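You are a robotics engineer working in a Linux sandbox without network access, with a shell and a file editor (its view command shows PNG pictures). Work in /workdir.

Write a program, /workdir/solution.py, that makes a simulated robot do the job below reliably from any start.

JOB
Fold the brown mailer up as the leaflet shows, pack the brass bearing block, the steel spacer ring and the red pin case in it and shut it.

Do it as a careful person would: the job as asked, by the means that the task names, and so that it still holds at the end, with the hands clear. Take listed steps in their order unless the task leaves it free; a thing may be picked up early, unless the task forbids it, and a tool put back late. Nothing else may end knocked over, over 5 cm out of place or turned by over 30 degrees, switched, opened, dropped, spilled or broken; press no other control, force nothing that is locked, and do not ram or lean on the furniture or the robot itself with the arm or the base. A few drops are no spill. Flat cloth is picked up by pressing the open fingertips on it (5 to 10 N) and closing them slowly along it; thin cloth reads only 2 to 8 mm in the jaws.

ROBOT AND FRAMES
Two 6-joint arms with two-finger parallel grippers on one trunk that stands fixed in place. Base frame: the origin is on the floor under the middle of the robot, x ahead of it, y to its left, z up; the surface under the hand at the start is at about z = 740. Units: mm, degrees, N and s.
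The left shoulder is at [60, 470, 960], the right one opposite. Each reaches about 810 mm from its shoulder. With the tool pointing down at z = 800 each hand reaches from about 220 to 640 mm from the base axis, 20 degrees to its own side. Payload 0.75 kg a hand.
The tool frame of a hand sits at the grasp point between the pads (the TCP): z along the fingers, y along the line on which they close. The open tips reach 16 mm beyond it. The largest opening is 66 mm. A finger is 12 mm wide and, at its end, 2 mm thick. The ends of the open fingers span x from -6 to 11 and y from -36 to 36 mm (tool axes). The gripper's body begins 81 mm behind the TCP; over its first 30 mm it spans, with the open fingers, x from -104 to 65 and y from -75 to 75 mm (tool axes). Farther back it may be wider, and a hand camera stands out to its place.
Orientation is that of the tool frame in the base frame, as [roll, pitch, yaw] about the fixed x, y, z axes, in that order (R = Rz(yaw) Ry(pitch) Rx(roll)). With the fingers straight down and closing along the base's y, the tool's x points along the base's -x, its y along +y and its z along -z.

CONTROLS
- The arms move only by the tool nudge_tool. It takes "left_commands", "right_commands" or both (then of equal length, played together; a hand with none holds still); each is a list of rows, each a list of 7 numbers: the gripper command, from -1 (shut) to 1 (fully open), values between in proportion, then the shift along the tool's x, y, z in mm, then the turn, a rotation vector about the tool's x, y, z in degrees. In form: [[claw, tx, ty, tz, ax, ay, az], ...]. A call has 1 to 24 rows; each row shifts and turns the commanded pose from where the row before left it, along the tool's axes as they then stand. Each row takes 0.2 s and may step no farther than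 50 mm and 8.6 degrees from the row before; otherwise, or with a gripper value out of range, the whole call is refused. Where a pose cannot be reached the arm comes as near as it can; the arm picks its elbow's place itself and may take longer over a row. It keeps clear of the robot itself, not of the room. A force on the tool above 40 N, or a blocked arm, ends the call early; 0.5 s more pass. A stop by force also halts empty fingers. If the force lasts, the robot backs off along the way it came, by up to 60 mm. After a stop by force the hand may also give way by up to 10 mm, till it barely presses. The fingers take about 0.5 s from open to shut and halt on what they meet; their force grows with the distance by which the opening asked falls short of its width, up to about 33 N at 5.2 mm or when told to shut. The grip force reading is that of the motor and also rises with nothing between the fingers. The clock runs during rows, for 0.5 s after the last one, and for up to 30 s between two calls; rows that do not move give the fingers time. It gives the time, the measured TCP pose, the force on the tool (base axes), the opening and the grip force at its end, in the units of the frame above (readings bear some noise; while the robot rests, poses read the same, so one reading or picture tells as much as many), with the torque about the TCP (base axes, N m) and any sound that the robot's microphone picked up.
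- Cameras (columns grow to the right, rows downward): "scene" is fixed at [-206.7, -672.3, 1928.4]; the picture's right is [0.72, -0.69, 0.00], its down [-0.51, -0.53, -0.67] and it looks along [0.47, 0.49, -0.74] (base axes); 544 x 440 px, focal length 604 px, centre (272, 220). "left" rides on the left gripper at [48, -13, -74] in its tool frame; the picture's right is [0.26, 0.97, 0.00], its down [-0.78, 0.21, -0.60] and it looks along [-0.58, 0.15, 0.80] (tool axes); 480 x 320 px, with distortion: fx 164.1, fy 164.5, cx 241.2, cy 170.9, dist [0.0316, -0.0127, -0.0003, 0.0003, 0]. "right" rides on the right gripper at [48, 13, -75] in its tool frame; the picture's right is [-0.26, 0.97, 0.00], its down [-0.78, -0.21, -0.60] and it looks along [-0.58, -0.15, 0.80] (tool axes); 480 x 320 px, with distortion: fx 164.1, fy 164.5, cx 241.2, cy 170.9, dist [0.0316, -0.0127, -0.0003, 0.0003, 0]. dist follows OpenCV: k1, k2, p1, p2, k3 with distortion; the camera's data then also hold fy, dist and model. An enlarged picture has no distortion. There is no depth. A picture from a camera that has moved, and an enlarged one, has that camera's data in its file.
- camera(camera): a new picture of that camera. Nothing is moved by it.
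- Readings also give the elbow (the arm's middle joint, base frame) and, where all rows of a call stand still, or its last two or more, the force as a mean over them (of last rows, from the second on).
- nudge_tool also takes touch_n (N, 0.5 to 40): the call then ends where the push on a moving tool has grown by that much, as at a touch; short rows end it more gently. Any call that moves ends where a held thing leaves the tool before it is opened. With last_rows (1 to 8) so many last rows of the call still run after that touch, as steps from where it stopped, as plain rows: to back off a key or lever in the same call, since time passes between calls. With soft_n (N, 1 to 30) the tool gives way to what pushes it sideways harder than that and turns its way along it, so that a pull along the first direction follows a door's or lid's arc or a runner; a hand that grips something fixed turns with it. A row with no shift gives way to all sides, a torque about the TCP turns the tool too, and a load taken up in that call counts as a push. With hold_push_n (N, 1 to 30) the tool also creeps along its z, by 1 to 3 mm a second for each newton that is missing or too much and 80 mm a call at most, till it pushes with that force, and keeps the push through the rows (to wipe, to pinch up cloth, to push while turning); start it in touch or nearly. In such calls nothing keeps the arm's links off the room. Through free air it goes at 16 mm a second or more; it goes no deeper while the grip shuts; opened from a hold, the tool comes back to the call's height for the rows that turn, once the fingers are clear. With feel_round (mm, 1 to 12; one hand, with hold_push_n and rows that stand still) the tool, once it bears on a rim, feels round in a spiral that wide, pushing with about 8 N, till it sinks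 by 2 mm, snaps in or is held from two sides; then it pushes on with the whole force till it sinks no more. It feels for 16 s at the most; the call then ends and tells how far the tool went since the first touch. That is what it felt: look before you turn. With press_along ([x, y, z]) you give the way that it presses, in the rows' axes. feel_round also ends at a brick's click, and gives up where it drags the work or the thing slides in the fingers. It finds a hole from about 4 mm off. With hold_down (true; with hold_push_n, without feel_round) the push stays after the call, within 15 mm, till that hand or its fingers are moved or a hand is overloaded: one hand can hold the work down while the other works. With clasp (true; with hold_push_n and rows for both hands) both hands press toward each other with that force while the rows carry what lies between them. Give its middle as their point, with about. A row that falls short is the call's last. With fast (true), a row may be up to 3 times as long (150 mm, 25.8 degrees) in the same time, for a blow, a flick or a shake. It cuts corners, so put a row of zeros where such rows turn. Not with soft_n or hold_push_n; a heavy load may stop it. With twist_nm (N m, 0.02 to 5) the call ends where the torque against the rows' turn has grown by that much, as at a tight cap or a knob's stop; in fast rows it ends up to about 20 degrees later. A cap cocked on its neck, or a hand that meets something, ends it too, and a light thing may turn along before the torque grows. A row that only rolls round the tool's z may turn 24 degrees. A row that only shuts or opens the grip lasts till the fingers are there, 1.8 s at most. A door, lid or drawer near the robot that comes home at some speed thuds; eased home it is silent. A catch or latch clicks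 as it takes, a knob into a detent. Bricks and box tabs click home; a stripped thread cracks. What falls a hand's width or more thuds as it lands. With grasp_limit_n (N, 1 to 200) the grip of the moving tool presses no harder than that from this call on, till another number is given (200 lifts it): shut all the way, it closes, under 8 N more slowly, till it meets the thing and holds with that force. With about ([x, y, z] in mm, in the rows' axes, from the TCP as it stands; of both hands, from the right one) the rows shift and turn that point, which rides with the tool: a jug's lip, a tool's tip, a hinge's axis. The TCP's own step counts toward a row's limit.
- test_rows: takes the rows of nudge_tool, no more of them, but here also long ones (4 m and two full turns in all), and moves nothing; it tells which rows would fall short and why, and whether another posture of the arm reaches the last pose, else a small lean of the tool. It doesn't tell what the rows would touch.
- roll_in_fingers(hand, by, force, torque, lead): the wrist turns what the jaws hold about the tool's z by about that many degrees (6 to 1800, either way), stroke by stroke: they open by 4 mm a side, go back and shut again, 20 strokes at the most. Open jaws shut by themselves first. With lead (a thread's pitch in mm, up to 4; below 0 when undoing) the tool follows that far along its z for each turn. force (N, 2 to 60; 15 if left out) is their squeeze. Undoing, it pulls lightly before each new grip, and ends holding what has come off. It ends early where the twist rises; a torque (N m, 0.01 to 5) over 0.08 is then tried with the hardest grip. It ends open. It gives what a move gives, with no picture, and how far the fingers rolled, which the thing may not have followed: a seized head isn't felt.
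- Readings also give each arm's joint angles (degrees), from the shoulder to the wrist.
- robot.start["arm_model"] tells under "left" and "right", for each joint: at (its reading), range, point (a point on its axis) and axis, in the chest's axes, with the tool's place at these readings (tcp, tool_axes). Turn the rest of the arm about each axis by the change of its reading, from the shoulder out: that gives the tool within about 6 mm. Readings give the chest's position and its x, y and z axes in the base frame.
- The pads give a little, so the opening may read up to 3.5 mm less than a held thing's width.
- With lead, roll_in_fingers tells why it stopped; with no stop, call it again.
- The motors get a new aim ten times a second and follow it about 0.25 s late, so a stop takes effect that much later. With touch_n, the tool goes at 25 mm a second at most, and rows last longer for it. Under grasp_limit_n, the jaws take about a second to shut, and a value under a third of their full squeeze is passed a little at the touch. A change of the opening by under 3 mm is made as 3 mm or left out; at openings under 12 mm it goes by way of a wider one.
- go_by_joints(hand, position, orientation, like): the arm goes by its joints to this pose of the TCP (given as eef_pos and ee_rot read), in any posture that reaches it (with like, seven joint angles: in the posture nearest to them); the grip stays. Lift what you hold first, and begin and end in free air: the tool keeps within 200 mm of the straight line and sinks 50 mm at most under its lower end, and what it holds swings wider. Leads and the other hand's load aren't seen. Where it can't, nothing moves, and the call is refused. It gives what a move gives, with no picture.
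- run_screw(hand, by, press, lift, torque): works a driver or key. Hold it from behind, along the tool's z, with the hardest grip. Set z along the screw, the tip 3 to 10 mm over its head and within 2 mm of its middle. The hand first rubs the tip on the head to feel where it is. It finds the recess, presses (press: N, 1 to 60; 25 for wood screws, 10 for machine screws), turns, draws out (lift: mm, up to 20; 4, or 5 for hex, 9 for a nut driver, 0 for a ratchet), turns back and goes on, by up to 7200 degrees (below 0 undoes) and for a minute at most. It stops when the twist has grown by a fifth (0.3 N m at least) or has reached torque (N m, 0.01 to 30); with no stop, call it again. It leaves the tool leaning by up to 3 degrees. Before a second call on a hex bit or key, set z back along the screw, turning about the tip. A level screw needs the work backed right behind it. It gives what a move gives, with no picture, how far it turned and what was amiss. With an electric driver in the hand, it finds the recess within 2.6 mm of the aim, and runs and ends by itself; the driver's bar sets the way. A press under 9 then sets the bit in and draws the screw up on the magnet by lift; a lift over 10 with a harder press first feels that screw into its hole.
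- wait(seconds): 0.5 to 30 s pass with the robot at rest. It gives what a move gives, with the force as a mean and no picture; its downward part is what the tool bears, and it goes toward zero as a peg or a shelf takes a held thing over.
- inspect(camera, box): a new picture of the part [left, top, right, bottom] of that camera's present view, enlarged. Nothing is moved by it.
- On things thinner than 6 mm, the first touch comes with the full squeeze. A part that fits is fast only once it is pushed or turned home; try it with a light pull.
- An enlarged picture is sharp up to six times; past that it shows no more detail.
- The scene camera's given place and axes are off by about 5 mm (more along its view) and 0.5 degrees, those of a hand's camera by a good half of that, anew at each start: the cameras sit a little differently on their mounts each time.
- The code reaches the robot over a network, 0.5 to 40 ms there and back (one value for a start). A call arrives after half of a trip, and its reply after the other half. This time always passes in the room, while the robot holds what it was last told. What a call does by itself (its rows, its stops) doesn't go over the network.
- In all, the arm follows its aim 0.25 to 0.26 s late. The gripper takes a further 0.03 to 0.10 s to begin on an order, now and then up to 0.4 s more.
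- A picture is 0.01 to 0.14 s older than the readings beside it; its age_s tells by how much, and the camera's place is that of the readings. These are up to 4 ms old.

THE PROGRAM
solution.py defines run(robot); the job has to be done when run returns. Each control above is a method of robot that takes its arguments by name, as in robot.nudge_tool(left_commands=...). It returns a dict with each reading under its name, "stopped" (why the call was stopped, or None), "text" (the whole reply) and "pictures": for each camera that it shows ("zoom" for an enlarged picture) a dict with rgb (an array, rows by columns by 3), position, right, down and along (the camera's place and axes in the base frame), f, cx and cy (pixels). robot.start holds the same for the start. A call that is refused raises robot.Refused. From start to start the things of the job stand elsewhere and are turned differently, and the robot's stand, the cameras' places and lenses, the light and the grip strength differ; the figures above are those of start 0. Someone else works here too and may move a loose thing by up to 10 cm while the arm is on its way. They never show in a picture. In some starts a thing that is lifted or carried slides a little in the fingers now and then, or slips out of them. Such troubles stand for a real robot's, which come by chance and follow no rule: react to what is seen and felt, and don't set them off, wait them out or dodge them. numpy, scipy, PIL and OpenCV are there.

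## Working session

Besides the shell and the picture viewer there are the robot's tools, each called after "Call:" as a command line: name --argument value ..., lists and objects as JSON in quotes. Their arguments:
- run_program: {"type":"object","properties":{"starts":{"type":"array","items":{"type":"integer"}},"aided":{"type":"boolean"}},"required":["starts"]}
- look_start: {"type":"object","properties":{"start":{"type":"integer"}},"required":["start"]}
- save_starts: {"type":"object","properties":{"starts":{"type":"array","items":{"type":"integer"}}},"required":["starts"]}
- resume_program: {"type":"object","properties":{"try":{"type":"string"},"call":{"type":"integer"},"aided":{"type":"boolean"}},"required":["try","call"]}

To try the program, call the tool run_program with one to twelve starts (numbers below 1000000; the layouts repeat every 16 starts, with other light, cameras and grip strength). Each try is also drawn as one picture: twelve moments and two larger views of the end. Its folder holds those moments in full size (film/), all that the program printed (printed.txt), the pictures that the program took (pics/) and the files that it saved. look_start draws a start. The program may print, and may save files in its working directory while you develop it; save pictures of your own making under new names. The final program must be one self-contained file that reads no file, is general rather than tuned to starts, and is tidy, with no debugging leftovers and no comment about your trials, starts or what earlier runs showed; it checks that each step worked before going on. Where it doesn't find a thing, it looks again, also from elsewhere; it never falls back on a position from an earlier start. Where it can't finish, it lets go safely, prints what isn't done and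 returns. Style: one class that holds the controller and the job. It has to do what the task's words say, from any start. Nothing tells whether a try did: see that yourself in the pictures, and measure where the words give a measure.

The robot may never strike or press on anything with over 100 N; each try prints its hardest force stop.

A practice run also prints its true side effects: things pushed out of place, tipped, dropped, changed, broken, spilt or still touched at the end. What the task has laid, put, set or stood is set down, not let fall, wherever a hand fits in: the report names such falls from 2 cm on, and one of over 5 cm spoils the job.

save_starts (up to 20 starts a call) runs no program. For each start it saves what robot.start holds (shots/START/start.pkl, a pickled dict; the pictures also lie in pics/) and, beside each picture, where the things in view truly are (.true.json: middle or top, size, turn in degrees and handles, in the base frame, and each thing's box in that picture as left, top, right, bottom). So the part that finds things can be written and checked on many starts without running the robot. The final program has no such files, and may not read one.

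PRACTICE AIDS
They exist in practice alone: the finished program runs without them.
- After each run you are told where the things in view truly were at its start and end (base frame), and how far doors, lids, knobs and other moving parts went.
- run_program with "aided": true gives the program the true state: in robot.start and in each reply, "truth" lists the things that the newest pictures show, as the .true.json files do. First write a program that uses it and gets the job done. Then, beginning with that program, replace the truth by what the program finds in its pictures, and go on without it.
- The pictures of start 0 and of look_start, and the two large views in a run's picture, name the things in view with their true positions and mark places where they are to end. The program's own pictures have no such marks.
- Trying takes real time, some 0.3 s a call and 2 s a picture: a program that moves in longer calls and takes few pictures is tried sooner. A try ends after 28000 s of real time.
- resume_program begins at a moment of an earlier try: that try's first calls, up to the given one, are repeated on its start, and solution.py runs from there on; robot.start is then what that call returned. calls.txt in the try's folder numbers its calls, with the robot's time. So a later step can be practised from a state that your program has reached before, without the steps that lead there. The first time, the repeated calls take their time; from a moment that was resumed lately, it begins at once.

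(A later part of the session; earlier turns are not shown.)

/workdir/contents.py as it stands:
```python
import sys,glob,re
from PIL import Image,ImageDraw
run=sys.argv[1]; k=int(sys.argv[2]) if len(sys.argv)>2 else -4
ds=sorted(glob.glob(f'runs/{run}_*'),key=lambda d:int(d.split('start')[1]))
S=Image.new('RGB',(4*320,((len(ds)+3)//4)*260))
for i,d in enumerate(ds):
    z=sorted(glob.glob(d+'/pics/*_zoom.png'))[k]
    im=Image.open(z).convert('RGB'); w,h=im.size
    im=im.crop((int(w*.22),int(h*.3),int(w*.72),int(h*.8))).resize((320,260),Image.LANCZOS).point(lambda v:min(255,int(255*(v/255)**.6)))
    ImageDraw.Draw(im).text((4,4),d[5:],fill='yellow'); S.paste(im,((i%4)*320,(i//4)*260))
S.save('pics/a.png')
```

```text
truly, parts that move: brown mailer left inner wall turns from 90 (shut) to 0 (open) degrees: 0 at the start, 0 to 112.9 on the way, 85.7 at the end; brown mailer left wall top turns from 90 (shut) to 0 (open) degrees: 0 at the start, 0 to 98.3 on the way, 93.7 at the end; brown mailer left back ear turns from 90 (shut) to 0 (open) degrees: 0 at the start, -9.2 to 121.9 on the way, 89.6 at the end; brown mailer left outer wall turns from 90 (shut) to 0 (open) degrees: 0 at the start, 0 to 90.4 on the way, 89.6 at the end; brown mailer right back ear turns from 90 (shut) to 0 (open) degrees: 0 at the start, -1.1 to 137.4 on the way, 89.6 at the end; brown mailer right outer wall turns from 90 (shut) to 0 (open) degrees: -0 at the start, -0 to 90.4 on the way, 89.6 at the end; brown mailer back wall turns from 90 (shut) to 0 (open) degrees: -0 at the start, -0 to 140.4 on the way, 91 at the end; brown mailer left lid wing turns from 90 (shut) to 0 (open) degrees: 0 at the start, -0.9 to 114.9 on the way, 89.2 at the end
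The mailer is folded, packed and shut.

start 262: the program ran to its end; ended at 926 s after 592 calls; force stops 0; side effects: none; picture: runs/082_start262/film.png
truly, at the start (base frame, mm): brown mailer middle [290.0, 65.0, 741.0], turned -74.0 degrees; brass bearing block middle [598.0, -228.0, 748.0], turned -108.0 degrees; brown mailer inside top [294.0, 66.0, 743.0], turned -74.0 degrees; steel spacer ring middle [516.0, 303.0, 748.0], turned 52.0 degrees; red pin case middle [330.0, 385.0, 749.0], turned -169.0 degrees; brown mailer left lid wing middle [452.0, 242.0, 741.0], turned to 0.0 degrees (shut 90.0, open 0.0); brown mailer right outer wall middle [331.0, -75.0, 741.0], turned to -0.0 degrees (shut 90.0, open 0.0); brown mailer right front ear middle [231.0, -94.0, 741.0], turned to -0.0 degrees (shut 90.0, open 0.0); brown mailer left back ear middle [350.0, 223.0, 741.0], turned to 0.0 degrees (shut 90.0, open 0.0); brown mailer right wall top middle [342.0, -113.0, 741.0], turned to 0.0 degrees (shut 90.0, open 0.0); brown mailer right inner wall middle [353.0, -151.0, 741.0], turned to 0.0 degrees (shut 90.0, open 0.0); brown mailer front wall middle [192.0, 36.0, 741.0], turned to 0.0 degrees (shut 90.0, open 0.0); brown mailer right back ear middle [426.0, -37.0, 741.0], turned to 0.0 degrees (shut 90.0, open 0.0); brown mailer lid middle [487.0, 122.0, 741.0], turned to -0.0 degrees (shut 90.0, open 0.0); brown mailer back wall middle [389.0, 94.0, 741.0], turned to -0.0 degrees (shut 90.0, open 0.0); brown mailer tuck flap middle [581.0, 149.0, 741.0], turned to -0.0 degrees (shut 90.0, open 0.0)
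truly, at the end (base frame, mm): brown mailer right wall top middle [454.0, -100.0, 814.0], turned to 90.6 degrees (shut 90.0, open 0.0); brown mailer left wall top middle [458.0, 111.0, 814.0], turned to 93.5 degrees (shut 90.0, open 0.0); brown mailer right outer wall middle [454.0, -103.0, 778.0], turned to 89.6 degrees (shut 90.0, open 0.0); brown mailer left outer wall middle [458.0, 114.0, 778.0], turned to 89.6 degrees (shut 90.0, open 0.0); brown mailer right lid wing middle [455.0, -92.0, 785.0], turned to 89.2 degrees (shut 90.0, open 0.0); brown mailer left lid wing middle [458.0, 103.0, 785.0], turned to 89.2 degrees (shut 90.0, open 0.0); brown mailer right inner wall middle [454.0, -96.0, 778.0], turned to 88.8 degrees (shut 90.0, open 0.0); brown mailer left inner wall middle [457.0, 107.0, 778.0], turned to 85.9 degrees (shut 90.0, open 0.0); brown mailer lid middle [456.0, 5.0, 812.0], turned to 91.0 degrees (shut 90.0, open 0.0); brown mailer front wall middle [389.0, 7.0, 778.0], turned to 89.3 degrees (shut 90.0, open 0.0); brown mailer tuck flap middle [392.0, 7.0, 777.0], turned to 88.7 degrees (shut 90.0, open 0.0); brown mailer back wall middle [522.0, 4.0, 778.0], turned to 91.0 degrees (shut 90.0, open 0.0); leaflet middle [749.0, 50.0, 873.0], turned -90.0 degrees
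truly, parts that move: brown mailer left lid wing turns from 90 (shut) to 0 (open) degrees: 0 at the start, 0 to 113.4 on the way, 89.2 at the end; brown mailer right outer wall turns from 90 (shut) to 0 (open) degrees: -0 at the start, -0.2 to 90.4 on the way, 89.6 at the end; brown mailer right front ear turns from 90 (shut) to 0 (open) degrees: -0 at the start, -21.6 to 140.9 on the way, 89.6 at the end; brown mailer left back ear turns from 90 (shut) to 0 (open) degrees: 0 at the start, -7.8 to 134.7 on the way, 89.6 at the end; brown mailer right wall top turns from 90 (shut) to 0 (open) degrees: 0 at the start, 0 to 99.4 on the way, 90.6 at the end; brown mailer right inner wall turns from 90 (shut) to 0 (open) degrees: 0 at the start, -0.1 to 110.8 on the way, 88.8 at the end; brown mailer front wall turns from 90 (shut) to 0 (open) degrees: 0 at the start, 0 to 144.4 on the way, 89.3 at the end; brown mailer right back ear turns from 90 (shut) to 0 (open) degrees: 0 at the start, -1.1 to 136.8 on the way, 89.6 at the end
The mailer is folded, packed and shut.

start 263: the program ran to its end; ended at 877 s after 549 calls; force stops 0; side effects: none; picture: runs/082_start263/film.png
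truly, at the start (base frame, mm): brown mailer middle [273.0, -67.0, 741.0], turned -94.0 degrees; brass bearing block middle [398.0, -409.0, 748.0], turned -21.0 degrees; brown mailer inside top [277.0, -67.0, 743.0], turned -94.0 degrees; steel spacer ring middle [375.0, 348.0, 748.0], turned 83.0 degrees; red pin case middle [524.0, 370.0, 749.0], turned -155.0 degrees; brown mailer back wall middle [376.0, -73.0, 741.0], turned to -0.0 degrees (shut 90.0, open 0.0); brown mailer right back ear middle [365.0, -208.0, 741.0], turned to 0.0 degrees (shut 90.0, open 0.0); brown mailer right outer wall middle [263.0, -211.0, 741.0], turned to -0.0 degrees (shut 90.0, open 0.0); brown mailer lid middle [477.0, -80.0, 741.0], turned to -0.0 degrees (shut 90.0, open 0.0); brown mailer left wall top middle [285.0, 118.0, 741.0], turned to 0.0 degrees (shut 90.0, open 0.0); brown mailer left outer wall middle [282.0, 78.0, 741.0], turned to 0.0 degrees (shut 90.0, open 0.0); brown mailer left inner wall middle [287.0, 157.0, 741.0], turned to 0.0 degrees (shut 90.0, open 0.0); brown mailer right lid wing middle [469.0, -204.0, 741.0], turned to 0.0 degrees (shut 90.0, open 0.0); brown mailer left back ear middle [383.0, 61.0, 741.0], turned to 0.0 degrees (shut 90.0, open 0.0); brown mailer right wall top middle [261.0, -251.0, 741.0], turned to 0.0 degrees (shut 90.0, open 0.0); brown mailer front wall middle [170.0, -60.0, 741.0], turned to 0.0 degrees (shut 90.0, open 0.0)
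truly, at the end (base frame, mm): brown mailer left wall top middle [446.0, 103.0, 815.0], turned to 87.9 degrees (shut 90.0, open 0.0); brown mailer right wall top middle [451.0, -107.0, 814.0], turned to 91.3 degrees (shut 90.0, open 0.0); brown mailer left outer wall middle [446.0, 106.0, 778.0], turned to 89.6 degrees (shut 90.0, open 0.0); brown mailer left lid wing middle [447.0, 95.0, 785.0], turned to 89.2 degrees (shut 90.0, open 0.0); brown mailer left inner wall middle [446.0, 99.0, 779.0], turned to 91.5 degrees (shut 90.0, open 0.0); brown mailer right outer wall middle [451.0, -111.0, 778.0], turned to 89.6 degrees (shut 90.0, open 0.0); brown mailer right lid wing middle [451.0, -99.0, 785.0], turned to 89.2 degrees (shut 90.0, open 0.0); brown mailer right inner wall middle [451.0, -103.0, 778.0], turned to 88.2 degrees (shut 90.0, open 0.0); brown mailer lid middle [449.0, -2.0, 812.0], turned to 91.0 degrees (shut 90.0, open 0.0); brown mailer back wall middle [514.0, 0.0, 778.0], turned to 91.0 degrees (shut 90.0, open 0.0); brown mailer tuck flap middle [384.0, -4.0, 777.0], turned to 88.7 degrees (shut 90.0, open 0.0); brown mailer front wall middle [381.0, -4.0, 778.0], turned to 89.3 degrees (shut 90.0, open 0.0); leaflet middle [744.0, -38.0, 873.0], turned -87.0 degrees
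truly, parts that move: brown mailer back wall turns from 90 (shut) to 0 (open) degrees: -0 at the start, -0.1 to 101.6 on the way, 91 at the end; brown mailer right back ear turns from 90 (shut) to 0 (open) degrees: 0 at the start, -1 to 134.2 on the way, 89.6 at the end; brown mailer right outer wall turns from 90 (shut) to 0 (open) degrees: -0 at the start, -0.3 to 90.4 on the way, 89.6 at the end; brown mailer lid turns from 90 (shut) to 0 (open) degrees: -0 at the start, -0.8 to 91 on the way, 91 at the end; brown mailer left wall top turns from 90 (shut) to 0 (open) degrees: 0 at the start, 0 to 98.3 on the way, 87.9 at the end; brown mailer left outer wall turns from 90 (shut) to 0 (open) degrees: 0 at the start, 0 to 90.4 on the way, 89.6 at the end; brown mailer left inner wall turns from 90 (shut) to 0 (open) degrees: 0 at the start, 0 to 111.4 on the way, 91.5 at the end; brown mailer right lid wing turns from 90 (shut) to 0 (open) degrees: 0 at the start, -0.1 to 115 on the way, 89.2 at the end
The mailer is folded, packed and shut.

start 264: the program ran to its end; ended at 915 s after 563 calls; force stops 0; side effects: none; picture: runs/082_start264/film.png
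truly, at the start (base frame, mm): brown mailer middle [288.0, 120.0, 741.0], turned -124.0 degrees; brass bearing block middle [440.0, -244.0, 748.0], turned -80.0 degrees; brown mailer inside top [292.0, 117.0, 743.0], turned -124.0 degrees; steel spacer ring middle [519.0, 308.0, 748.0], turned -100.0 degrees; red pin case middle [529.0, 464.0, 749.0], turned -14.0 degrees; brown mailer right back ear middle [296.0, -49.0, 741.0], turned to 0.0 degrees (shut 90.0, open 0.0); brown mailer right lid wing middle [388.0, -99.0, 741.0], turned to 0.0 degrees (shut 90.0, open 0.0); brown mailer back wall middle [374.0, 62.0, 741.0], turned to -0.0 degrees (shut 90.0, open 0.0); brown mailer lid middle [457.0, 5.0, 741.0], turned to -0.0 degrees (shut 90.0, open 0.0); brown mailer left inner wall middle [414.0, 305.0, 741.0], turned to 0.0 degrees (shut 90.0, open 0.0); brown mailer left wall top middle [392.0, 272.0, 741.0], turned to 0.0 degrees (shut 90.0, open 0.0); brown mailer left front ear middle [280.0, 288.0, 741.0], turned to -0.0 degrees (shut 90.0, open 0.0); brown mailer right outer wall middle [207.0, 0.0, 741.0], turned to -0.0 degrees (shut 90.0, open 0.0); brown mailer left outer wall middle [370.0, 240.0, 741.0], turned to 0.0 degrees (shut 90.0, open 0.0); brown mailer right wall top middle [184.0, -33.0, 741.0], turned to 0.0 degrees (shut 90.0, open 0.0); brown mailer right inner wall middle [162.0, -66.0, 741.0], turned to 0.0 degrees (shut 90.0, open 0.0)
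truly, at the end (base frame, mm): brown mailer left wall top middle [448.0, 110.0, 815.0], turned to 83.5 degrees (shut 90.0, open 0.0); brown mailer right wall top middle [449.0, -101.0, 815.0], turned to 89.9 degrees (shut 90.0, open 0.0); brown mailer left outer wall middle [448.0, 113.0, 778.0], turned to 89.7 degrees (shut 90.0, open 0.0); brown mailer right outer wall middle [449.0, -104.0, 778.0], turned to 89.6 degrees (shut 90.0, open 0.0); brown mailer left lid wing middle [448.0, 102.0, 785.0], turned to 89.2 degrees (shut 90.0, open 0.0); brown mailer left inner wall middle [448.0, 106.0, 779.0], turned to 95.9 degrees (shut 90.0, open 0.0); brown mailer right lid wing middle [449.0, -93.0, 785.0], turned to 89.2 degrees (shut 90.0, open 0.0); brown mailer right inner wall middle [449.0, -97.0, 779.0], turned to 89.5 degrees (shut 90.0, open 0.0); brown mailer lid middle [449.0, 4.0, 812.0], turned to 91.0 degrees (shut 90.0, open 0.0); brown mailer back wall middle [514.0, 5.0, 778.0], turned to 91.0 degrees (shut 90.0, open 0.0); brown mailer tuck flap middle [384.0, 4.0, 777.0], turned to 88.7 degrees (shut 90.0, open 0.0); brown mailer front wall middle [381.0, 4.0, 778.0], turned to 89.3 degrees (shut 90.0, open 0.0); leaflet middle [742.0, 69.0, 873.0], turned -91.0 degrees
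truly, parts that move: brown mailer right back ear turns from 90 (shut) to 0 (open) degrees: 0 at the start, -1.1 to 132.6 on the way, 89.6 at the end; brown mailer right lid wing turns from 90 (shut) to 0 (open) degrees: 0 at the start, -0.5 to 112.7 on the way, 89.2 at the end; brown mailer back wall turns from 90 (shut) to 0 (open) degrees: -0 at the start, -0 to 139.5 on the way, 91 at the end; brown mailer lid turns from 90 (shut) to 0 (open) degrees: -0 at the start, -2.9 to 91 on the way, 91 at the end; brown mailer left inner wall turns from 90 (shut) to 0 (open) degrees: 0 at the start, 0 to 111.8 on the way, 95.9 at the end; brown mailer left wall top turns from 90 (shut) to 0 (open) degrees: 0 at the start, 0 to 98.2 on the way, 83.5 at the end; brown mailer left front ear turns from 90 (shut) to 0 (open) degrees: -0 at the start, -23.5 to 143.5 on the way, 89.6 at the end; brown mailer right outer wall turns from 90 (shut) to 0 (open) degrees: -0 at the start, -0 to 90.4 on the way, 89.6 at the end
The mailer is folded, packed and shut.

start 265: the program ran to its end; ended at 935 s after 575 calls; force stops 0; side effects: none; picture: runs/082_start265/film.png
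truly, at the start (base frame, mm): brown mailer middle [239.0, 14.0, 741.0], turned -99.0 degrees; brass bearing block middle [422.0, -299.0, 748.0], turned -86.0 degrees; brown mailer inside top [243.0, 14.0, 743.0], turned -99.0 degrees; steel spacer ring middle [438.0, 245.0, 748.0], turned 109.0 degrees; red pin case middle [574.0, 275.0, 749.0], turned 143.0 degrees; brown mailer left back ear middle [360.0, 132.0, 741.0], turned to 0.0 degrees (shut 90.0, open 0.0); brown mailer left outer wall middle [261.0, 157.0, 741.0], turned to 0.0 degrees (shut 90.0, open 0.0); brown mailer left wall top middle [267.0, 197.0, 741.0], turned to 0.0 degrees (shut 90.0, open 0.0); brown mailer left inner wall middle [273.0, 236.0, 741.0], turned to 0.0 degrees (shut 90.0, open 0.0); brown mailer left lid wing middle [461.0, 107.0, 741.0], turned to 0.0 degrees (shut 90.0, open 0.0); brown mailer back wall middle [341.0, -1.0, 741.0], turned to -0.0 degrees (shut 90.0, open 0.0); brown mailer right back ear middle [320.0, -135.0, 741.0], turned to 0.0 degrees (shut 90.0, open 0.0); brown mailer right outer wall middle [218.0, -129.0, 741.0], turned to -0.0 degrees (shut 90.0, open 0.0); brown mailer left front ear middle [159.0, 163.0, 741.0], turned to -0.0 degrees (shut 90.0, open 0.0); brown mailer right wall top middle [212.0, -169.0, 741.0], turned to 0.0 degrees (shut 90.0, open 0.0); brown mailer right inner wall middle [206.0, -208.0, 741.0], turned to 0.0 degrees (shut 90.0, open 0.0)
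truly, at the end (base frame, mm): brown mailer left wall top middle [449.0, 104.0, 815.0], turned to 86.6 degrees (shut 90.0, open 0.0); brown mailer right wall top middle [442.0, -106.0, 815.0], turned to 86.9 degrees (shut 90.0, open 0.0); brown mailer left outer wall middle [449.0, 107.0, 778.0], turned to 89.6 degrees (shut 90.0, open 0.0); brown mailer left lid wing middle [450.0, 96.0, 785.0], turned to 89.2 degrees (shut 90.0, open 0.0); brown mailer left inner wall middle [449.0, 100.0, 779.0], turned to 92.8 degrees (shut 90.0, open 0.0); brown mailer right outer wall middle [442.0, -110.0, 778.0], turned to 89.6 degrees (shut 90.0, open 0.0); brown mailer right lid wing middle [443.0, -99.0, 785.0], turned to 89.2 degrees (shut 90.0, open 0.0); brown mailer right inner wall middle [442.0, -103.0, 779.0], turned to 92.5 degrees (shut 90.0, open 0.0); brown mailer lid middle [446.0, -1.0, 812.0], turned to 91.0 degrees (shut 90.0, open 0.0); brown mailer front wall middle [379.0, 1.0, 778.0], turned to 89.3 degrees (shut 90.0, open 0.0); brown mailer tuck flap middle [382.0, 1.0, 777.0], turned to 88.7 degrees (shut 90.0, open 0.0); brown mailer back wall middle [511.0, -4.0, 778.0], turned to 91.0 degrees (shut 90.0, open 0.0); leaflet middle [749.0, 94.0, 873.0], turned -91.0 degrees
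truly, parts that move: brown mailer left back ear turns from 90 (shut) to 0 (open) degrees: 0 at the start, -8.6 to 135.5 on the way, 89.6 at the end; brown mailer left outer wall turns from 90 (shut) to 0 (open) degrees: 0 at the start, 0 to 90.4 on the way, 89.6 at the end; brown mailer left wall top turns from 90 (shut) to 0 (open) degrees: 0 at the start, 0 to 98.2 on the way, 86.6 at the end; brown mailer left inner wall turns from 90 (shut) to 0 (open) degrees: 0 at the start, 0 to 109 on the way, 92.8 at the end; brown mailer left lid wing turns from 90 (shut) to 0 (open) degrees: 0 at the start, 0 to 118.3 on the way, 89.2 at the end; brown mailer back wall turns from 90 (shut) to 0 (open) degrees: -0 at the start, -0 to 140.2 on the way, 91 at the end; brown mailer right back ear turns from 90 (shut) to 0 (open) degrees: 0 at the start, -1.1 to 137 on the way, 89.6 at the end; brown mailer right outer wall turns from 90 (shut) to 0 (open) degrees: -0 at the start, -0 to 90.4 on the way, 89.6 at the end
The mailer is folded, packed and shut.

start 266: the program ran to its end; ended at 942 s after 594 calls; force stops 0; side effects: none; picture: runs/082_start266/film.png
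truly, at the start (base frame, mm): brown mailer middle [310.0, 34.0, 741.0], turned -126.0 degrees; brass bearing block middle [580.0, -323.0, 748.0], turned 9.0 degrees; brown mailer inside top [313.0, 32.0, 743.0], turned -126.0 degrees; steel spacer ring middle [387.0, 333.0, 748.0], turned 88.0 degrees; red pin case middle [594.0, 329.0, 749.0], turned -83.0 degrees; brown mailer left inner wall middle [440.0, 216.0, 741.0], turned to 0.0 degrees (shut 90.0, open 0.0); brown mailer left wall top middle [417.0, 184.0, 741.0], turned to 0.0 degrees (shut 90.0, open 0.0); brown mailer left outer wall middle [394.0, 152.0, 741.0], turned to 0.0 degrees (shut 90.0, open 0.0); brown mailer left front ear middle [306.0, 203.0, 741.0], turned to -0.0 degrees (shut 90.0, open 0.0); brown mailer left back ear middle [471.0, 84.0, 741.0], turned to 0.0 degrees (shut 90.0, open 0.0); brown mailer right outer wall middle [225.0, -84.0, 741.0], turned to -0.0 degrees (shut 90.0, open 0.0); brown mailer right back ear middle [314.0, -135.0, 741.0], turned to 0.0 degrees (shut 90.0, open 0.0); brown mailer front wall middle [226.0, 94.0, 741.0], turned to 0.0 degrees (shut 90.0, open 0.0); brown mailer right wall top middle [202.0, -116.0, 741.0], turned to 0.0 degrees (shut 90.0, open 0.0); brown mailer right inner wall middle [179.0, -148.0, 741.0], turned to 0.0 degrees (shut 90.0, open 0.0); brown mailer back wall middle [393.0, -26.0, 741.0], turned to -0.0 degrees (shut 90.0, open 0.0)
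truly, at the end (base frame, mm): brown mailer left wall top middle [453.0, 109.0, 815.0], turned to 89.9 degrees (shut 90.0, open 0.0); brown mailer right wall top middle [450.0, -101.0, 815.0], turned to 87.5 degrees (shut 90.0, open 0.0); brown mailer left outer wall middle [453.0, 113.0, 778.0], turned to 89.6 degrees (shut 90.0, open 0.0); brown mailer right outer wall middle [450.0, -104.0, 778.0], turned to 89.6 degrees (shut 90.0, open 0.0); brown mailer left lid wing middle [453.0, 102.0, 785.0], turned to 89.2 degrees (shut 90.0, open 0.0); brown mailer left inner wall middle [453.0, 106.0, 779.0], turned to 89.5 degrees (shut 90.0, open 0.0); brown mailer right lid wing middle [450.0, -93.0, 785.0], turned to 89.2 degrees (shut 90.0, open 0.0); brown mailer right inner wall middle [450.0, -97.0, 779.0], turned to 91.9 degrees (shut 90.0, open 0.0); brown mailer lid middle [451.0, 4.0, 812.0], turned to 91.0 degrees (shut 90.0, open 0.0); brown mailer front wall middle [384.0, 5.0, 778.0], turned to 89.3 degrees (shut 90.0, open 0.0); brown mailer tuck flap middle [387.0, 5.0, 777.0], turned to 88.7 degrees (shut 90.0, open 0.0); brown mailer back wall middle [517.0, 3.0, 778.0], turned to 91.0 degrees (shut 90.0, open 0.0); leaflet middle [796.0, -36.0, 873.0], turned -90.0 degrees
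truly, parts that move: brown mailer left inner wall turns from 90 (shut) to 0 (open) degrees: 0 at the start, 0 to 112 on the way, 89.5 at the end; brown mailer left wall top turns from 90 (shut) to 0 (open) degrees: 0 at the start, 0 to 97.8 on the way, 89.9 at the end; brown mailer left outer wall turns from 90 (shut) to 0 (open) degrees: 0 at the start, 0 to 90.4 on the way, 89.6 at the end; brown mailer left front ear turns from 90 (shut) to 0 (open) degrees: -0 at the start, -22 to 139.6 on the way, 89.6 at the end; brown mailer left back ear turns from 90 (shut) to 0 (open) degrees: 0 at the start, -7.3 to 128.7 on the way, 89.6 at the end; brown mailer right outer wall turns from 90 (shut) to 0 (open) degrees: -0 at the start, -0 to 90.4 on the way, 89.6 at the end; brown mailer right back ear turns from 90 (shut) to 0 (open) degrees: 0 at the start, -1.1 to 133.6 on the way, 89.6 at the end; brown mailer front wall turns from 90 (shut) to 0 (open) degrees: 0 at the start, 0 to 144.5 on the way, 89.3 at the end
The mailer is folded, packed and shut.

start 267: the program ran to its end; ended at 935 s after 584 calls; force stops 0; side effects: none; picture: runs/082_start267/film.png
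truly, at the start (base frame, mm): brown mailer middle [305.0, 45.0, 741.0], turned -92.0 degrees; brass bearing block middle [540.0, -294.0, 748.0], turned -170.0 degrees; brown mailer inside top [309.0, 45.0, 743.0], turned -92.0 degrees; steel spacer ring middle [427.0, 271.0, 748.0], turned 80.0 degrees; red pin case middle [559.0, 289.0, 749.0], turned 139.0 degrees; brown mailer right outer wall middle [300.0, -99.0, 741.0], turned to -0.0 degrees (shut 90.0, open 0.0); brown mailer right wall top middle [299.0, -139.0, 741.0], turned to 0.0 degrees (shut 90.0, open 0.0); brown mailer right front ear middle [199.0, -86.0, 741.0], turned to -0.0 degrees (shut 90.0, open 0.0); brown mailer right inner wall middle [298.0, -179.0, 741.0], turned to 0.0 degrees (shut 90.0, open 0.0); brown mailer left outer wall middle [310.0, 190.0, 741.0], turned to 0.0 degrees (shut 90.0, open 0.0); brown mailer right back ear middle [402.0, -93.0, 741.0], turned to 0.0 degrees (shut 90.0, open 0.0); brown mailer left wall top middle [311.0, 230.0, 741.0], turned to 0.0 degrees (shut 90.0, open 0.0); brown mailer left back ear middle [411.0, 177.0, 741.0], turned to 0.0 degrees (shut 90.0, open 0.0); brown mailer left front ear middle [208.0, 184.0, 741.0], turned to -0.0 degrees (shut 90.0, open 0.0); brown mailer left inner wall middle [313.0, 269.0, 741.0], turned to 0.0 degrees (shut 90.0, open 0.0); brown mailer front wall middle [202.0, 49.0, 741.0], turned to 0.0 degrees (shut 90.0, open 0.0)
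truly, at the end (base frame, mm): brown mailer left wall top middle [443.0, 110.0, 815.0], turned to 85.2 degrees (shut 90.0, open 0.0); brown mailer right wall top middle [453.0, -100.0, 814.0], turned to 91.5 degrees (shut 90.0, open 0.0); brown mailer left outer wall middle [442.0, 113.0, 778.0], turned to 89.6 degrees (shut 90.0, open 0.0); brown mailer right outer wall middle [453.0, -104.0, 778.0], turned to 89.6 degrees (shut 90.0, open 0.0); brown mailer left lid wing middle [444.0, 102.0, 785.0], turned to 89.2 degrees (shut 90.0, open 0.0); brown mailer left inner wall middle [443.0, 106.0, 779.0], turned to 94.2 degrees (shut 90.0, open 0.0); brown mailer right lid wing middle [453.0, -93.0, 785.0], turned to 89.2 degrees (shut 90.0, open 0.0); brown mailer right inner wall middle [453.0, -97.0, 778.0], turned to 88.0 degrees (shut 90.0, open 0.0); brown mailer lid middle [448.0, 5.0, 812.0], turned to 91.0 degrees (shut 90.0, open 0.0); brown mailer back wall middle [514.0, 8.0, 778.0], turned to 91.0 degrees (shut 90.0, open 0.0); brown mailer tuck flap middle [384.0, 1.0, 777.0], turned to 88.7 degrees (shut 90.0, open 0.0); brown mailer front wall middle [381.0, 1.0, 778.0], turned to 89.3 degrees (shut 90.0, open 0.0); leaflet middle [799.0, -50.0, 873.0], turned -90.0 degrees
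truly, parts that move: brown mailer right outer wall turns from 90 (shut) to 0 (open) degrees: -0 at the start, -0.1 to 90.4 on the way, 89.6 at the end; brown mailer right wall top turns from 90 (shut) to 0 (open) degrees: 0 at the start, 0 to 96.3 on the way, 91.5 at the end; brown mailer right front ear turns from 90 (shut) to 0 (open) degrees: -0 at the start, -18.1 to 135.9 on the way, 89.6 at the end; brown mailer right inner wall turns from 90 (shut) to 0 (open) degrees: 0 at the start, 0 to 112.6 on the way, 88 at the end; brown mailer left outer wall turns from 90 (shut) to 0 (open) degrees: 0 at the start, 0 to 90.4 on the way, 89.6 at the end; brown mailer right back ear turns from 90 (shut) to 0 (open) degrees: 0 at the start, -1.1 to 135.5 on the way, 89.6 at the end; brown mailer left wall top turns from 90 (shut) to 0 (open) degrees: 0 at the start, -0.1 to 98.2 on the way, 85.2 at the end; brown mailer left back ear turns from 90 (shut) to 0 (open) degrees: 0 at the start, -8.2 to 136.5 on the way, 89.6 at the end
The mailer is folded, packed and shut.

start 268: the program ran to its end; ended at 929 s after 579 calls; force stops 0; side effects: none; picture: runs/082_start268/film.png
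truly, at the start (base frame, mm): brown mailer middle [288.0, 14.0, 741.0], turned -64.0 degrees; brass bearing block middle [637.0, -364.0, 748.0], turned 38.0 degrees; brown mailer inside top [292.0, 16.0, 743.0], turned -64.0 degrees; steel spacer ring middle [700.0, 220.0, 748.0], turned 75.0 degrees; red pin case middle [548.0, 296.0, 749.0], turned 180.0 degrees; brown mailer right outer wall middle [351.0, -116.0, 741.0], turned to -0.0 degrees (shut 90.0, open 0.0); brown mailer right wall top middle [368.0, -152.0, 741.0], turned to 0.0 degrees (shut 90.0, open 0.0); brown mailer left lid wing middle [419.0, 216.0, 741.0], turned to 0.0 degrees (shut 90.0, open 0.0); brown mailer left back ear middle [321.0, 180.0, 741.0], turned to 0.0 degrees (shut 90.0, open 0.0); brown mailer right front ear middle [255.0, -151.0, 741.0], turned to -0.0 degrees (shut 90.0, open 0.0); brown mailer right back ear middle [439.0, -63.0, 741.0], turned to 0.0 degrees (shut 90.0, open 0.0); brown mailer right inner wall middle [385.0, -188.0, 741.0], turned to 0.0 degrees (shut 90.0, open 0.0); brown mailer back wall middle [381.0, 59.0, 741.0], turned to -0.0 degrees (shut 90.0, open 0.0); brown mailer lid middle [473.0, 103.0, 741.0], turned to -0.0 degrees (shut 90.0, open 0.0); brown mailer front wall middle [196.0, -30.0, 741.0], turned to 0.0 degrees (shut 90.0, open 0.0); brown mailer left outer wall middle [225.0, 145.0, 741.0], turned to 0.0 degrees (shut 90.0, open 0.0)
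truly, at the end (base frame, mm): brown mailer left wall top middle [440.0, 108.0, 815.0], turned to 85.3 degrees (shut 90.0, open 0.0); brown mailer right wall top middle [441.0, -103.0, 814.0], turned to 91.8 degrees (shut 90.0, open 0.0); brown mailer left outer wall middle [440.0, 111.0, 778.0], turned to 89.6 degrees (shut 90.0, open 0.0); brown mailer right outer wall middle [441.0, -106.0, 778.0], turned to 89.6 degrees (shut 90.0, open 0.0); brown mailer left lid wing middle [441.0, 100.0, 785.0], turned to 89.2 degrees (shut 90.0, open 0.0); brown mailer left inner wall middle [440.0, 104.0, 779.0], turned to 94.1 degrees (shut 90.0, open 0.0); brown mailer right lid wing middle [441.0, -95.0, 785.0], turned to 89.2 degrees (shut 90.0, open 0.0); brown mailer right inner wall middle [441.0, -99.0, 778.0], turned to 87.7 degrees (shut 90.0, open 0.0); brown mailer lid middle [441.0, 3.0, 812.0], turned to 91.0 degrees (shut 90.0, open 0.0); brown mailer back wall middle [506.0, 3.0, 778.0], turned to 91.0 degrees (shut 90.0, open 0.0); brown mailer tuck flap middle [376.0, 2.0, 777.0], turned to 88.7 degrees (shut 90.0, open 0.0); brown mailer front wall middle [373.0, 2.0, 778.0], turned to 89.3 degrees (shut 90.0, open 0.0); leaflet middle [793.0, -61.0, 873.0], turned -90.0 degrees
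truly, parts that move: brown mailer right outer wall turns from 90 (shut) to 0 (open) degrees: -0 at the start, -0 to 90.4 on the way, 89.6 at the end; brown mailer right wall top turns from 90 (shut) to 0 (open) degrees: 0 at the start, 0 to 98.2 on the way, 91.8 at the end; brown mailer left lid wing turns from 90 (shut) to 0 (open) degrees: 0 at the start, 0 to 111.6 on the way, 89.2 at the end; brown mailer left back ear turns from 90 (shut) to 0 (open) degrees: 0 at the start, -8.6 to 134 on the way, 89.6 at the end; brown mailer right front ear turns from 90 (shut) to 0 (open) degrees: -0 at the start, -21.7 to 136.2 on the way, 89.6 at the end; brown mailer right back ear turns from 90 (shut) to 0 (open) degrees: 0 at the start, -1.2 to 131.5 on the way, 89.6 at the end; brown mailer right inner wall turns from 90 (shut) to 0 (open) degrees: 0 at the start, 0 to 108.9 on the way, 87.7 at the end; brown mailer back wall turns from 90 (shut) to 0 (open) degrees: -0 at the start, -0 to 140.2 on the way, 91 at the end
The mailer is folded, packed and shut.

start 269: the program ran to its end; ended at 931 s after 583 calls; force stops 0; side effects: none; picture: runs/082_start269/film.png
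truly, at the start (base frame, mm): brown mailer middle [296.0, 87.0, 741.0], turned -106.0 degrees; brass bearing block middle [647.0, -284.0, 748.0], turned 22.0 degrees; brown mailer inside top [300.0, 86.0, 743.0], turned -106.0 degrees; steel spacer ring middle [267.0, 323.0, 748.0], turned -50.0 degrees; red pin case middle [517.0, 284.0, 749.0], turned 82.0 degrees; brown mailer right back ear middle [358.0, -70.0, 741.0], turned to 0.0 degrees (shut 90.0, open 0.0); brown mailer left inner wall middle [357.0, 303.0, 741.0], turned to 0.0 degrees (shut 90.0, open 0.0); brown mailer right outer wall middle [257.0, -52.0, 741.0], turned to -0.0 degrees (shut 90.0, open 0.0); brown mailer right wall top middle [247.0, -91.0, 741.0], turned to 0.0 degrees (shut 90.0, open 0.0); brown mailer left wall top middle [346.0, 266.0, 741.0], turned to 0.0 degrees (shut 90.0, open 0.0); brown mailer right lid wing middle [461.0, -88.0, 741.0], turned to 0.0 degrees (shut 90.0, open 0.0); brown mailer back wall middle [396.0, 60.0, 741.0], turned to -0.0 degrees (shut 90.0, open 0.0); brown mailer right inner wall middle [236.0, -128.0, 741.0], turned to 0.0 degrees (shut 90.0, open 0.0); brown mailer left outer wall middle [335.0, 227.0, 741.0], turned to 0.0 degrees (shut 90.0, open 0.0); brown mailer left back ear middle [431.0, 190.0, 741.0], turned to 0.0 degrees (shut 90.0, open 0.0); brown mailer lid middle [493.0, 32.0, 741.0], turned to -0.0 degrees (shut 90.0, open 0.0)
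truly, at the end (base frame, mm): brown mailer right wall top middle [446.0, -101.0, 815.0], turned to 85.0 degrees (shut 90.0, open 0.0); brown mailer left wall top middle [442.0, 110.0, 815.0], turned to 89.7 degrees (shut 90.0, open 0.0); brown mailer right outer wall middle [446.0, -104.0, 778.0], turned to 89.6 degrees (shut 90.0, open 0.0); brown mailer left outer wall middle [442.0, 113.0, 778.0], turned to 89.6 degrees (shut 90.0, open 0.0); brown mailer right lid wing middle [446.0, -93.0, 785.0], turned to 89.2 degrees (shut 90.0, open 0.0); brown mailer left lid wing middle [443.0, 102.0, 785.0], turned to 89.2 degrees (shut 90.0, open 0.0); brown mailer right inner wall middle [446.0, -97.0, 779.0], turned to 94.4 degrees (shut 90.0, open 0.0); brown mailer left inner wall middle [442.0, 106.0, 779.0], turned to 89.7 degrees (shut 90.0, open 0.0); brown mailer lid middle [444.0, 4.0, 812.0], turned to 91.0 degrees (shut 90.0, open 0.0); brown mailer back wall middle [510.0, 5.0, 778.0], turned to 91.0 degrees (shut 90.0, open 0.0); brown mailer tuck flap middle [380.0, 3.0, 777.0], turned to 88.7 degrees (shut 90.0, open 0.0); brown mailer front wall middle [377.0, 3.0, 778.0], turned to 89.3 degrees (shut 90.0, open 0.0); leaflet middle [750.0, 43.0, 873.0], turned -91.0 degrees
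truly, parts that move: brown mailer right back ear turns from 90 (shut) to 0 (open) degrees: 0 at the start, -1.1 to 135.2 on the way, 89.6 at the end; brown mailer left inner wall turns from 90 (shut) to 0 (open) degrees: 0 at the start, -0.2 to 109.4 on the way, 89.7 at the end; brown mailer right outer wall turns from 90 (shut) to 0 (open) degrees: -0 at the start, -0 to 90.4 on the way, 89.6 at the end; brown mailer right wall top turns from 90 (shut) to 0 (open) degrees: 0 at the start, 0 to 98.3 on the way, 85 at the end; brown mailer left wall top turns from 90 (shut) to 0 (open) degrees: 0 at the start, -0.2 to 98.1 on the way, 89.7 at the end; brown mailer right lid wing turns from 90 (shut) to 0 (open) degrees: 0 at the start, -0.7 to 113 on the way, 89.2 at the end; brown mailer back wall turns from 90 (shut) to 0 (open) degrees: -0 at the start, -0 to 140.6 on the way, 91 at the end; brown mailer right inner wall turns from 90 (shut) to 0 (open) degrees: 0 at the start, 0 to 109.9 on the way, 94.4 at the end
The mailer is folded, packed and shut.

start 270: the program ran to its end; ended at 918 s after 579 calls; force stops 0; side effects: none; picture: runs/082_start270/film.png
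truly, at the start (base frame, mm): brown mailer middle [320.0, -9.0, 741.0], turned -92.0 degrees; brass bearing block middle [547.0, -320.0, 748.0], turned 101.0 degrees; brown mailer inside top [324.0, -9.0, 743.0], turned -92.0 degrees; steel spacer ring middle [512.0, 187.0, 748.0], turned -93.0 degrees; red pin case middle [531.0, 311.0, 749.0], turned 82.0 degrees; brown mailer right outer wall middle [316.0, -154.0, 741.0], turned to -0.0 degrees (shut 90.0, open 0.0); brown mailer right wall top middle [315.0, -194.0, 741.0], turned to 0.0 degrees (shut 90.0, open 0.0); brown mailer right back ear middle [418.0, -147.0, 741.0], turned to 0.0 degrees (shut 90.0, open 0.0); brown mailer right inner wall middle [314.0, -233.0, 741.0], turned to 0.0 degrees (shut 90.0, open 0.0); brown mailer right front ear middle [215.0, -141.0, 741.0], turned to -0.0 degrees (shut 90.0, open 0.0); brown mailer back wall middle [423.0, -12.0, 741.0], turned to -0.0 degrees (shut 90.0, open 0.0); brown mailer front wall middle [218.0, -6.0, 741.0], turned to 0.0 degrees (shut 90.0, open 0.0); brown mailer right lid wing middle [522.0, -140.0, 741.0], turned to 0.0 degrees (shut 90.0, open 0.0); brown mailer left outer wall middle [325.0, 136.0, 741.0], turned to 0.0 degrees (shut 90.0, open 0.0); brown mailer left wall top middle [326.0, 176.0, 741.0], turned to 0.0 degrees (shut 90.0, open 0.0); brown mailer lid middle [525.0, -15.0, 741.0], turned to -0.0 degrees (shut 90.0, open 0.0)
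truly, at the end (base frame, mm): brown mailer left wall top middle [450.0, 109.0, 815.0], turned to 82.3 degrees (shut 90.0, open 0.0); brown mailer right wall top middle [447.0, -101.0, 814.0], turned to 90.9 degrees (shut 90.0, open 0.0); brown mailer left outer wall middle [450.0, 112.0, 778.0], turned to 89.7 degrees (shut 90.0, open 0.0); brown mailer right outer wall middle [447.0, -105.0, 778.0], turned to 89.6 degrees (shut 90.0, open 0.0); brown mailer left lid wing middle [450.0, 101.0, 785.0], turned to 89.2 degrees (shut 90.0, open 0.0); brown mailer left inner wall middle [449.0, 105.0, 779.0], turned to 97.0 degrees (shut 90.0, open 0.0); brown mailer right lid wing middle [448.0, -93.0, 785.0], turned to 89.2 degrees (shut 90.0, open 0.0); brown mailer right inner wall middle [447.0, -97.0, 778.0], turned to 88.5 degrees (shut 90.0, open 0.0); brown mailer lid middle [449.0, 4.0, 812.0], turned to 91.0 degrees (shut 90.0, open 0.0); brown mailer back wall middle [514.0, 3.0, 778.0], turned to 91.0 degrees (shut 90.0, open 0.0); brown mailer tuck flap middle [384.0, 5.0, 777.0], turned to 88.7 degrees (shut 90.0, open 0.0); brown mailer front wall middle [381.0, 5.0, 778.0], turned to 89.3 degrees (shut 90.0, open 0.0); leaflet middle [794.0, -58.0, 873.0], turned -89.0 degrees
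truly, parts that move: brown mailer right outer wall turns from 90 (shut) to 0 (open) degrees: -0 at the start, -0 to 90.4 on the way, 89.6 at the end; brown mailer right wall top turns from 90 (shut) to 0 (open) degrees: 0 at the start, -0.1 to 98.3 on the way, 90.9 at the end; brown mailer right back ear turns from 90 (shut) to 0 (open) degrees: 0 at the start, -1 to 130.7 on the way, 89.6 at the end; brown mailer right inner wall turns from 90 (shut) to 0 (open) degrees: 0 at the start, -0.1 to 112 on the way, 88.5 at the end; brown mailer right front ear turns from 90 (shut) to 0 (open) degrees: -0 at the start, -19.5 to 139.4 on the way, 89.6 at the end; brown mailer back wall turns from 90 (shut) to 0 (open) degrees: -0 at the start, -0 to 140 on the way, 91 at the end; brown mailer front wall turns from 90 (shut) to 0 (open) degrees: 0 at the start, 0 to 143.6 on the way, 89.3 at the end; brown mailer right lid wing turns from 90 (shut) to 0 (open) degrees: 0 at the start, -0.3 to 111.4 on the way, 89.2 at the end
The mailer is folded, packed and shut.
```

```bash
cd /workdir && python3 contents.py 082 -4 && cp pics/a.png pics/contents082.png && sed -n 20,90p runs/082_start260/calls.txt | tr '\n' ';' && ls runs/082_start260/pics | sed -n 1,60p | tr '\n' ' '
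```

```text
20 15.0 s camera;21 17.6 s nudge_tool;22 17.6 s camera;23 17.7 s camera;24 25.1 s nudge_tool;25 27.9 s nudge_tool;26 28.8 s nudge_tool;27 29.8 s nudge_tool;28 29.8 s camera;29 30.6 s nudge_tool;30 31.5 s nudge_tool;31 31.5 s camera;32 32.3 s nudge_tool;33 33.1 s nudge_tool;34 33.8 s nudge_tool;35 34.5 s nudge_tool;36 35.5 s nudge_tool;37 37.0 s nudge_tool;38 38.0 s nudge_tool;39 40.1 s nudge_tool;40 41.7 s nudge_tool;41 43.2 s nudge_tool;42 45.1 s nudge_tool;43 46.8 s go_by_joints;44 50.8 s go_by_joints;45 52.4 s nudge_tool;46 53.1 s nudge_tool;47 53.9 s nudge_tool;48 55.1 s nudge_tool;49 55.8 s nudge_tool;50 55.9 s inspect;51 55.9 s camera;52 56.0 s camera;53 56.9 s nudge_tool;54 58.1 s nudge_tool;55 58.8 s nudge_tool;56 58.8 s inspect;57 58.9 s inspect;58 59.0 s camera;59 59.0 s camera;60 64.1 s nudge_tool;61 65.6 s nudge_tool;62 66.7 s nudge_tool;63 67.6 s nudge_tool;64 67.7 s camera;65 68.5 s nudge_tool;66 69.4 s nudge_tool;67 69.4 s camera;68 70.2 s nudge_tool;69 71.2 s nudge_tool;70 72.7 s nudge_tool;71 73.7 s nudge_tool;72 74.8 s nudge_tool;73 76.4 s nudge_tool;74 77.9 s nudge_tool;75 78.7 s go_by_joints;76 82.5 s go_by_joints;77 84.0 s nudge_tool;78 84.8 s nudge_tool;79 85.5 s nudge_tool;80 86.7 s nudge_tool;81 87.4 s nudge_tool;82 87.5 s inspect;83 87.5 s camera;84 87.6 s camera;85 88.5 s nudge_tool;86 89.7 s nudge_tool;87 90.4 s nudge_tool;88 90.5 s inspect;89 90.5 s inspect;90 90.6 s camera;000_left.json 000_left.png 000_right.json 000_right.png 000_scene.json 000_scene.png 003_zoom.json 003_zoom.png 004_zoom.json 004_zoom.png 005_left.json 005_left.png 006_right.json 006_right.png 007_scene.json 007_scene.png 008_zoom.json 008_zoom.png 010_left.json 010_left.png 011_right.json 011_right.png 014_left.json 014_left.png 015_right.json 015_right.png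 017_left.json 017_left.png 018_right.json 018_right.png 021_left.json 021_left.png 022_right.json 022_right.png 024_left.json 024_left.png 025_right.json 025_right.png 031_left.json 031_left.png 035_left.json 035_left.png 057_zoom.json 057_zoom.png 059_left.json 059_left.png 060_right.json 060_right.png 064_zoom.json 064_zoom.png 065_zoom.json 065_zoom.png 066_left.json 066_left.png 067_right.json 067_right.png 073_left.json 073_left.png 077_left.json 077_left.png 
```

View /workdir/pics/contents082.png

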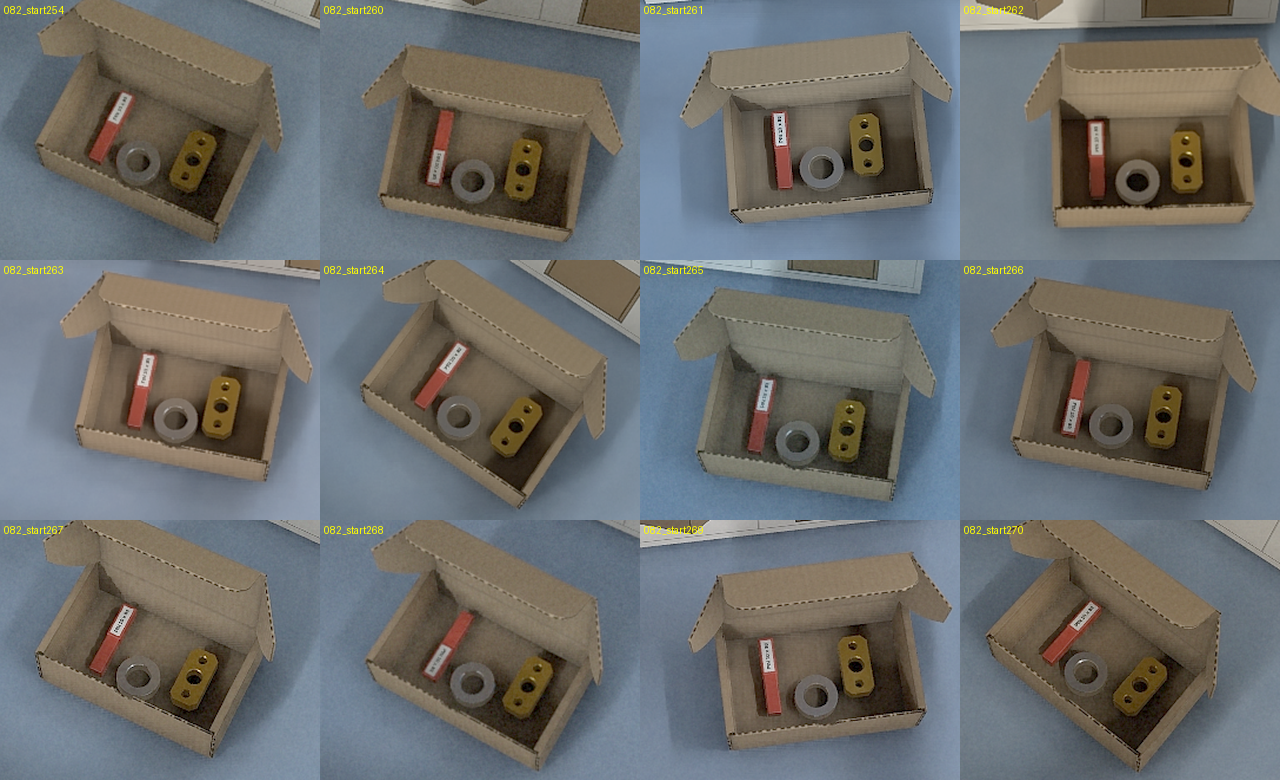

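```bash
cd /workdir && ls runs/082_start260/pics/*left.png | sed -n 8,22p | tr '\n' ' ' && python3 - <<'EOF'
import glob,cv2,numpy as np
fs=sorted(glob.glob('runs/082_start260/pics/*left.png'))[7:19]
ims=[]
for f in fs:
    im=cv2.resize(cv2.imread(f),(360,240)); cv2.putText(im,f[-12:-4],(4,14),0,.5,(0,255,255),1); ims.append(im)
cv2.imwrite('pics/slip260.png',np.vstack([np.hstack(ims[i:i+4]) for i in (0,4,8)]))
EOF
sed -n 249,345p solution.py
```

```text
runs/082_start260/pics/031_left.png runs/082_start260/pics/035_left.png runs/082_start260/pics/059_left.png runs/082_start260/pics/066_left.png runs/082_start260/pics/073_left.png runs/082_start260/pics/077_left.png runs/082_start260/pics/096_left.png runs/082_start260/pics/103_left.png runs/082_start260/pics/110_left.png runs/082_start260/pics/114_left.png runs/082_start260/pics/127_left.png runs/082_start260/pics/166_left.png runs/082_start260/pics/186_left.png runs/082_start260/pics/196_left.png runs/082_start260/pics/218_left.png     def posture(self, hand, pose):
        """The joint angles with the least twisted wrist that give a pose."""
        heading = np.degrees(np.arctan2(abs(pose[1, 3] - self.arm[hand]["points"][0, 1]), pose[0, 3]))
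        found = [self.solve(hand, pose, np.array([heading, 20, 100, twist, 55, roll]))
                 for twist in (0, 70) for roll in (-110, 0, 110)]
        found = [angles for angles, miss in found if miss < 1]
        if not found:
            raise Trouble(f"the {hand} arm does not reach {pose[:3, 3].round()}")
        return min(found, key=lambda q: abs(q[3]) + 0.3 * abs(q[5]) + 500 * (q[4] < 0))

    def travel(self, poses, grips=None, **options):
        """Go straight through free air, turning the hands the way round that their joints allow."""
        paths = {}
        for hand, pose in poses.items():
            start, end = self.goal[hand], self.posture(hand, pose)
            paths[hand] = [frame(self.chain(hand, start + share * (end - start))[0][:3, :3],
                                 blend(self.aim[hand], pose, share)[:3, 3]) for share in (1 / 3, 2 / 3)] + [pose]
        self.move(paths, grips, mm=42, degrees=7.8, **options)

    def swing(self, hand, pose):
        """Go through free air by the joints."""
        angles = self.posture(hand, pose)
        asked = self.command(hand, angles)
        self.aim[hand], self.sent[hand] = pose, self.chain(hand, asked)[0]
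        self.adrift.discard(hand)
        reply = self.call("go_by_joints", hand=hand, position=self.sent[hand][:3, 3].tolist(),
                          orientation=Rotation.from_matrix(self.sent[hand][:3, :3]).as_euler("xyz", True).tolist(),
                          like=np.insert(asked, 2, 0).tolist())
        if reply["stopped"]:
            self.halted(*HANDS)
            raise Trouble(f"the {hand} arm was stopped: {reply['stopped']}")

    def move(self, paths, grips=None, pushes=None, mm=32, degrees=6.5, rest=0, **options):
        """Lead the fingertips straight through poses, given by hand, at so many mm and degrees a row.

        grips gives the opening in mm (one, or one for each pose), pushes the force at each pose
        (mailer's axes, else none), and rest a number of still rows at the end.
        """
        grips = grips or {}
        self.grip.update({hand: grip for hand, grip in grips.items() if np.isscalar(grip)})
        paths = {hand: self.aim[hand] for hand in grips} | paths
        paths = {hand: np.reshape(path, (-1, 4, 4)) for hand, path in paths.items()}
        legs = max(map(len, paths.values()))
        loads = {hand: np.c_[np.broadcast_to((pushes or {}).get(hand, 0), (legs, 3)) @ self.box[:3, :3].T,
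                             np.broadcast_to(grips.get(hand, self.grip[hand]), legs)] for hand in paths}
        steps = [{hand: (self.aim[hand], np.r_[self.push[hand], self.grip[hand]]) for hand in paths}]
        for leg in range(legs):
            ends = {hand: (*steps[-1][hand], path[min(leg, len(path) - 1)], loads[hand][leg])
                    for hand, path in paths.items()}
            count = 1 + int(max(max(np.linalg.norm((b - a)[:3, 3]) / mm, np.linalg.norm((g - f)[:3]) / 4,
                                    np.linalg.norm(rotation_vector(a[:3, :3].T @ b[:3, :3])) / degrees)
                                for a, f, b, g in ends.values()) - 1e-6)
            steps += [{hand: (blend(a, b, share), f + share * (g - f)) for hand, (a, f, b, g) in ends.items()}
                      for share in np.linspace(0, 1, count + 1)[1:]]
        self.perform(steps[1:] + steps[-1:] * rest, options)

    def perform(self, steps, options):
        """Send steps to the robot. Go on after a row that fell a little short, or where card gave way in the jaws."""
        stumbles = 0
        while steps:
            rows, owners = {hand: [] for hand in steps[0]}, []
            for k, step in enumerate(steps):
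                if len(owners) > 21:
                    break
                for hand, part in self.rows_for(step).items():
                    rows[hand] += part
                owners += [k] * len(part)
            for first in range(0, len(owners), 24):
                reply = self.call("nudge_tool", **{h + "_commands": rows[h][first:first + 24] for h in rows}, **options)
                stop = reply["stopped"] or " ".join(str(reply[key]) for key in reply if "out of reach" in key)
                if stop:
                    break
            if not stop:
                steps = steps[owners[-1] + 1:]
                continue
            idle = {hand: (self.aim[hand], np.r_[self.push[hand], self.grip[hand]])
                    for hand in HANDS if reply["stopped"]}
            self.halted(*(idle or rows))
            row, stumbles = re.search(r"row (\d+)", stop), stumbles + 1
            if reply["stopped"]:
                harmless = "held thing" in stop and not self.load
            else:
                harmless = all(float(mm) < 15 for mm in re.findall(r"short by ([\d.]+) mm", stop))
            if stumbles > 3 or not row or not harmless:
                raise Trouble(f"a move was stopped: {stop}")
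            steps = [idle | step for step in steps[owners[first + int(row[1]) - 1] + (not idle):]]

    def halted(self, *hands):
        """Take up the measured poses of hands that have been stopped on their way."""
        for hand in hands:
            self.accept(hand)
            angles, unsupported = self.read_angles(hand), np.clip(1 - self.now[hand + "_contact_force"][2] / 12, 0, 1)
            self.sent[hand] = self.chain(hand, angles - unsupported * self.sag(hand, angles))[0]
        self.adrift.update(hands)

    def rows_for(self, step):
        """The rows that bring each hand to a pose, with a force and an opening."""
```

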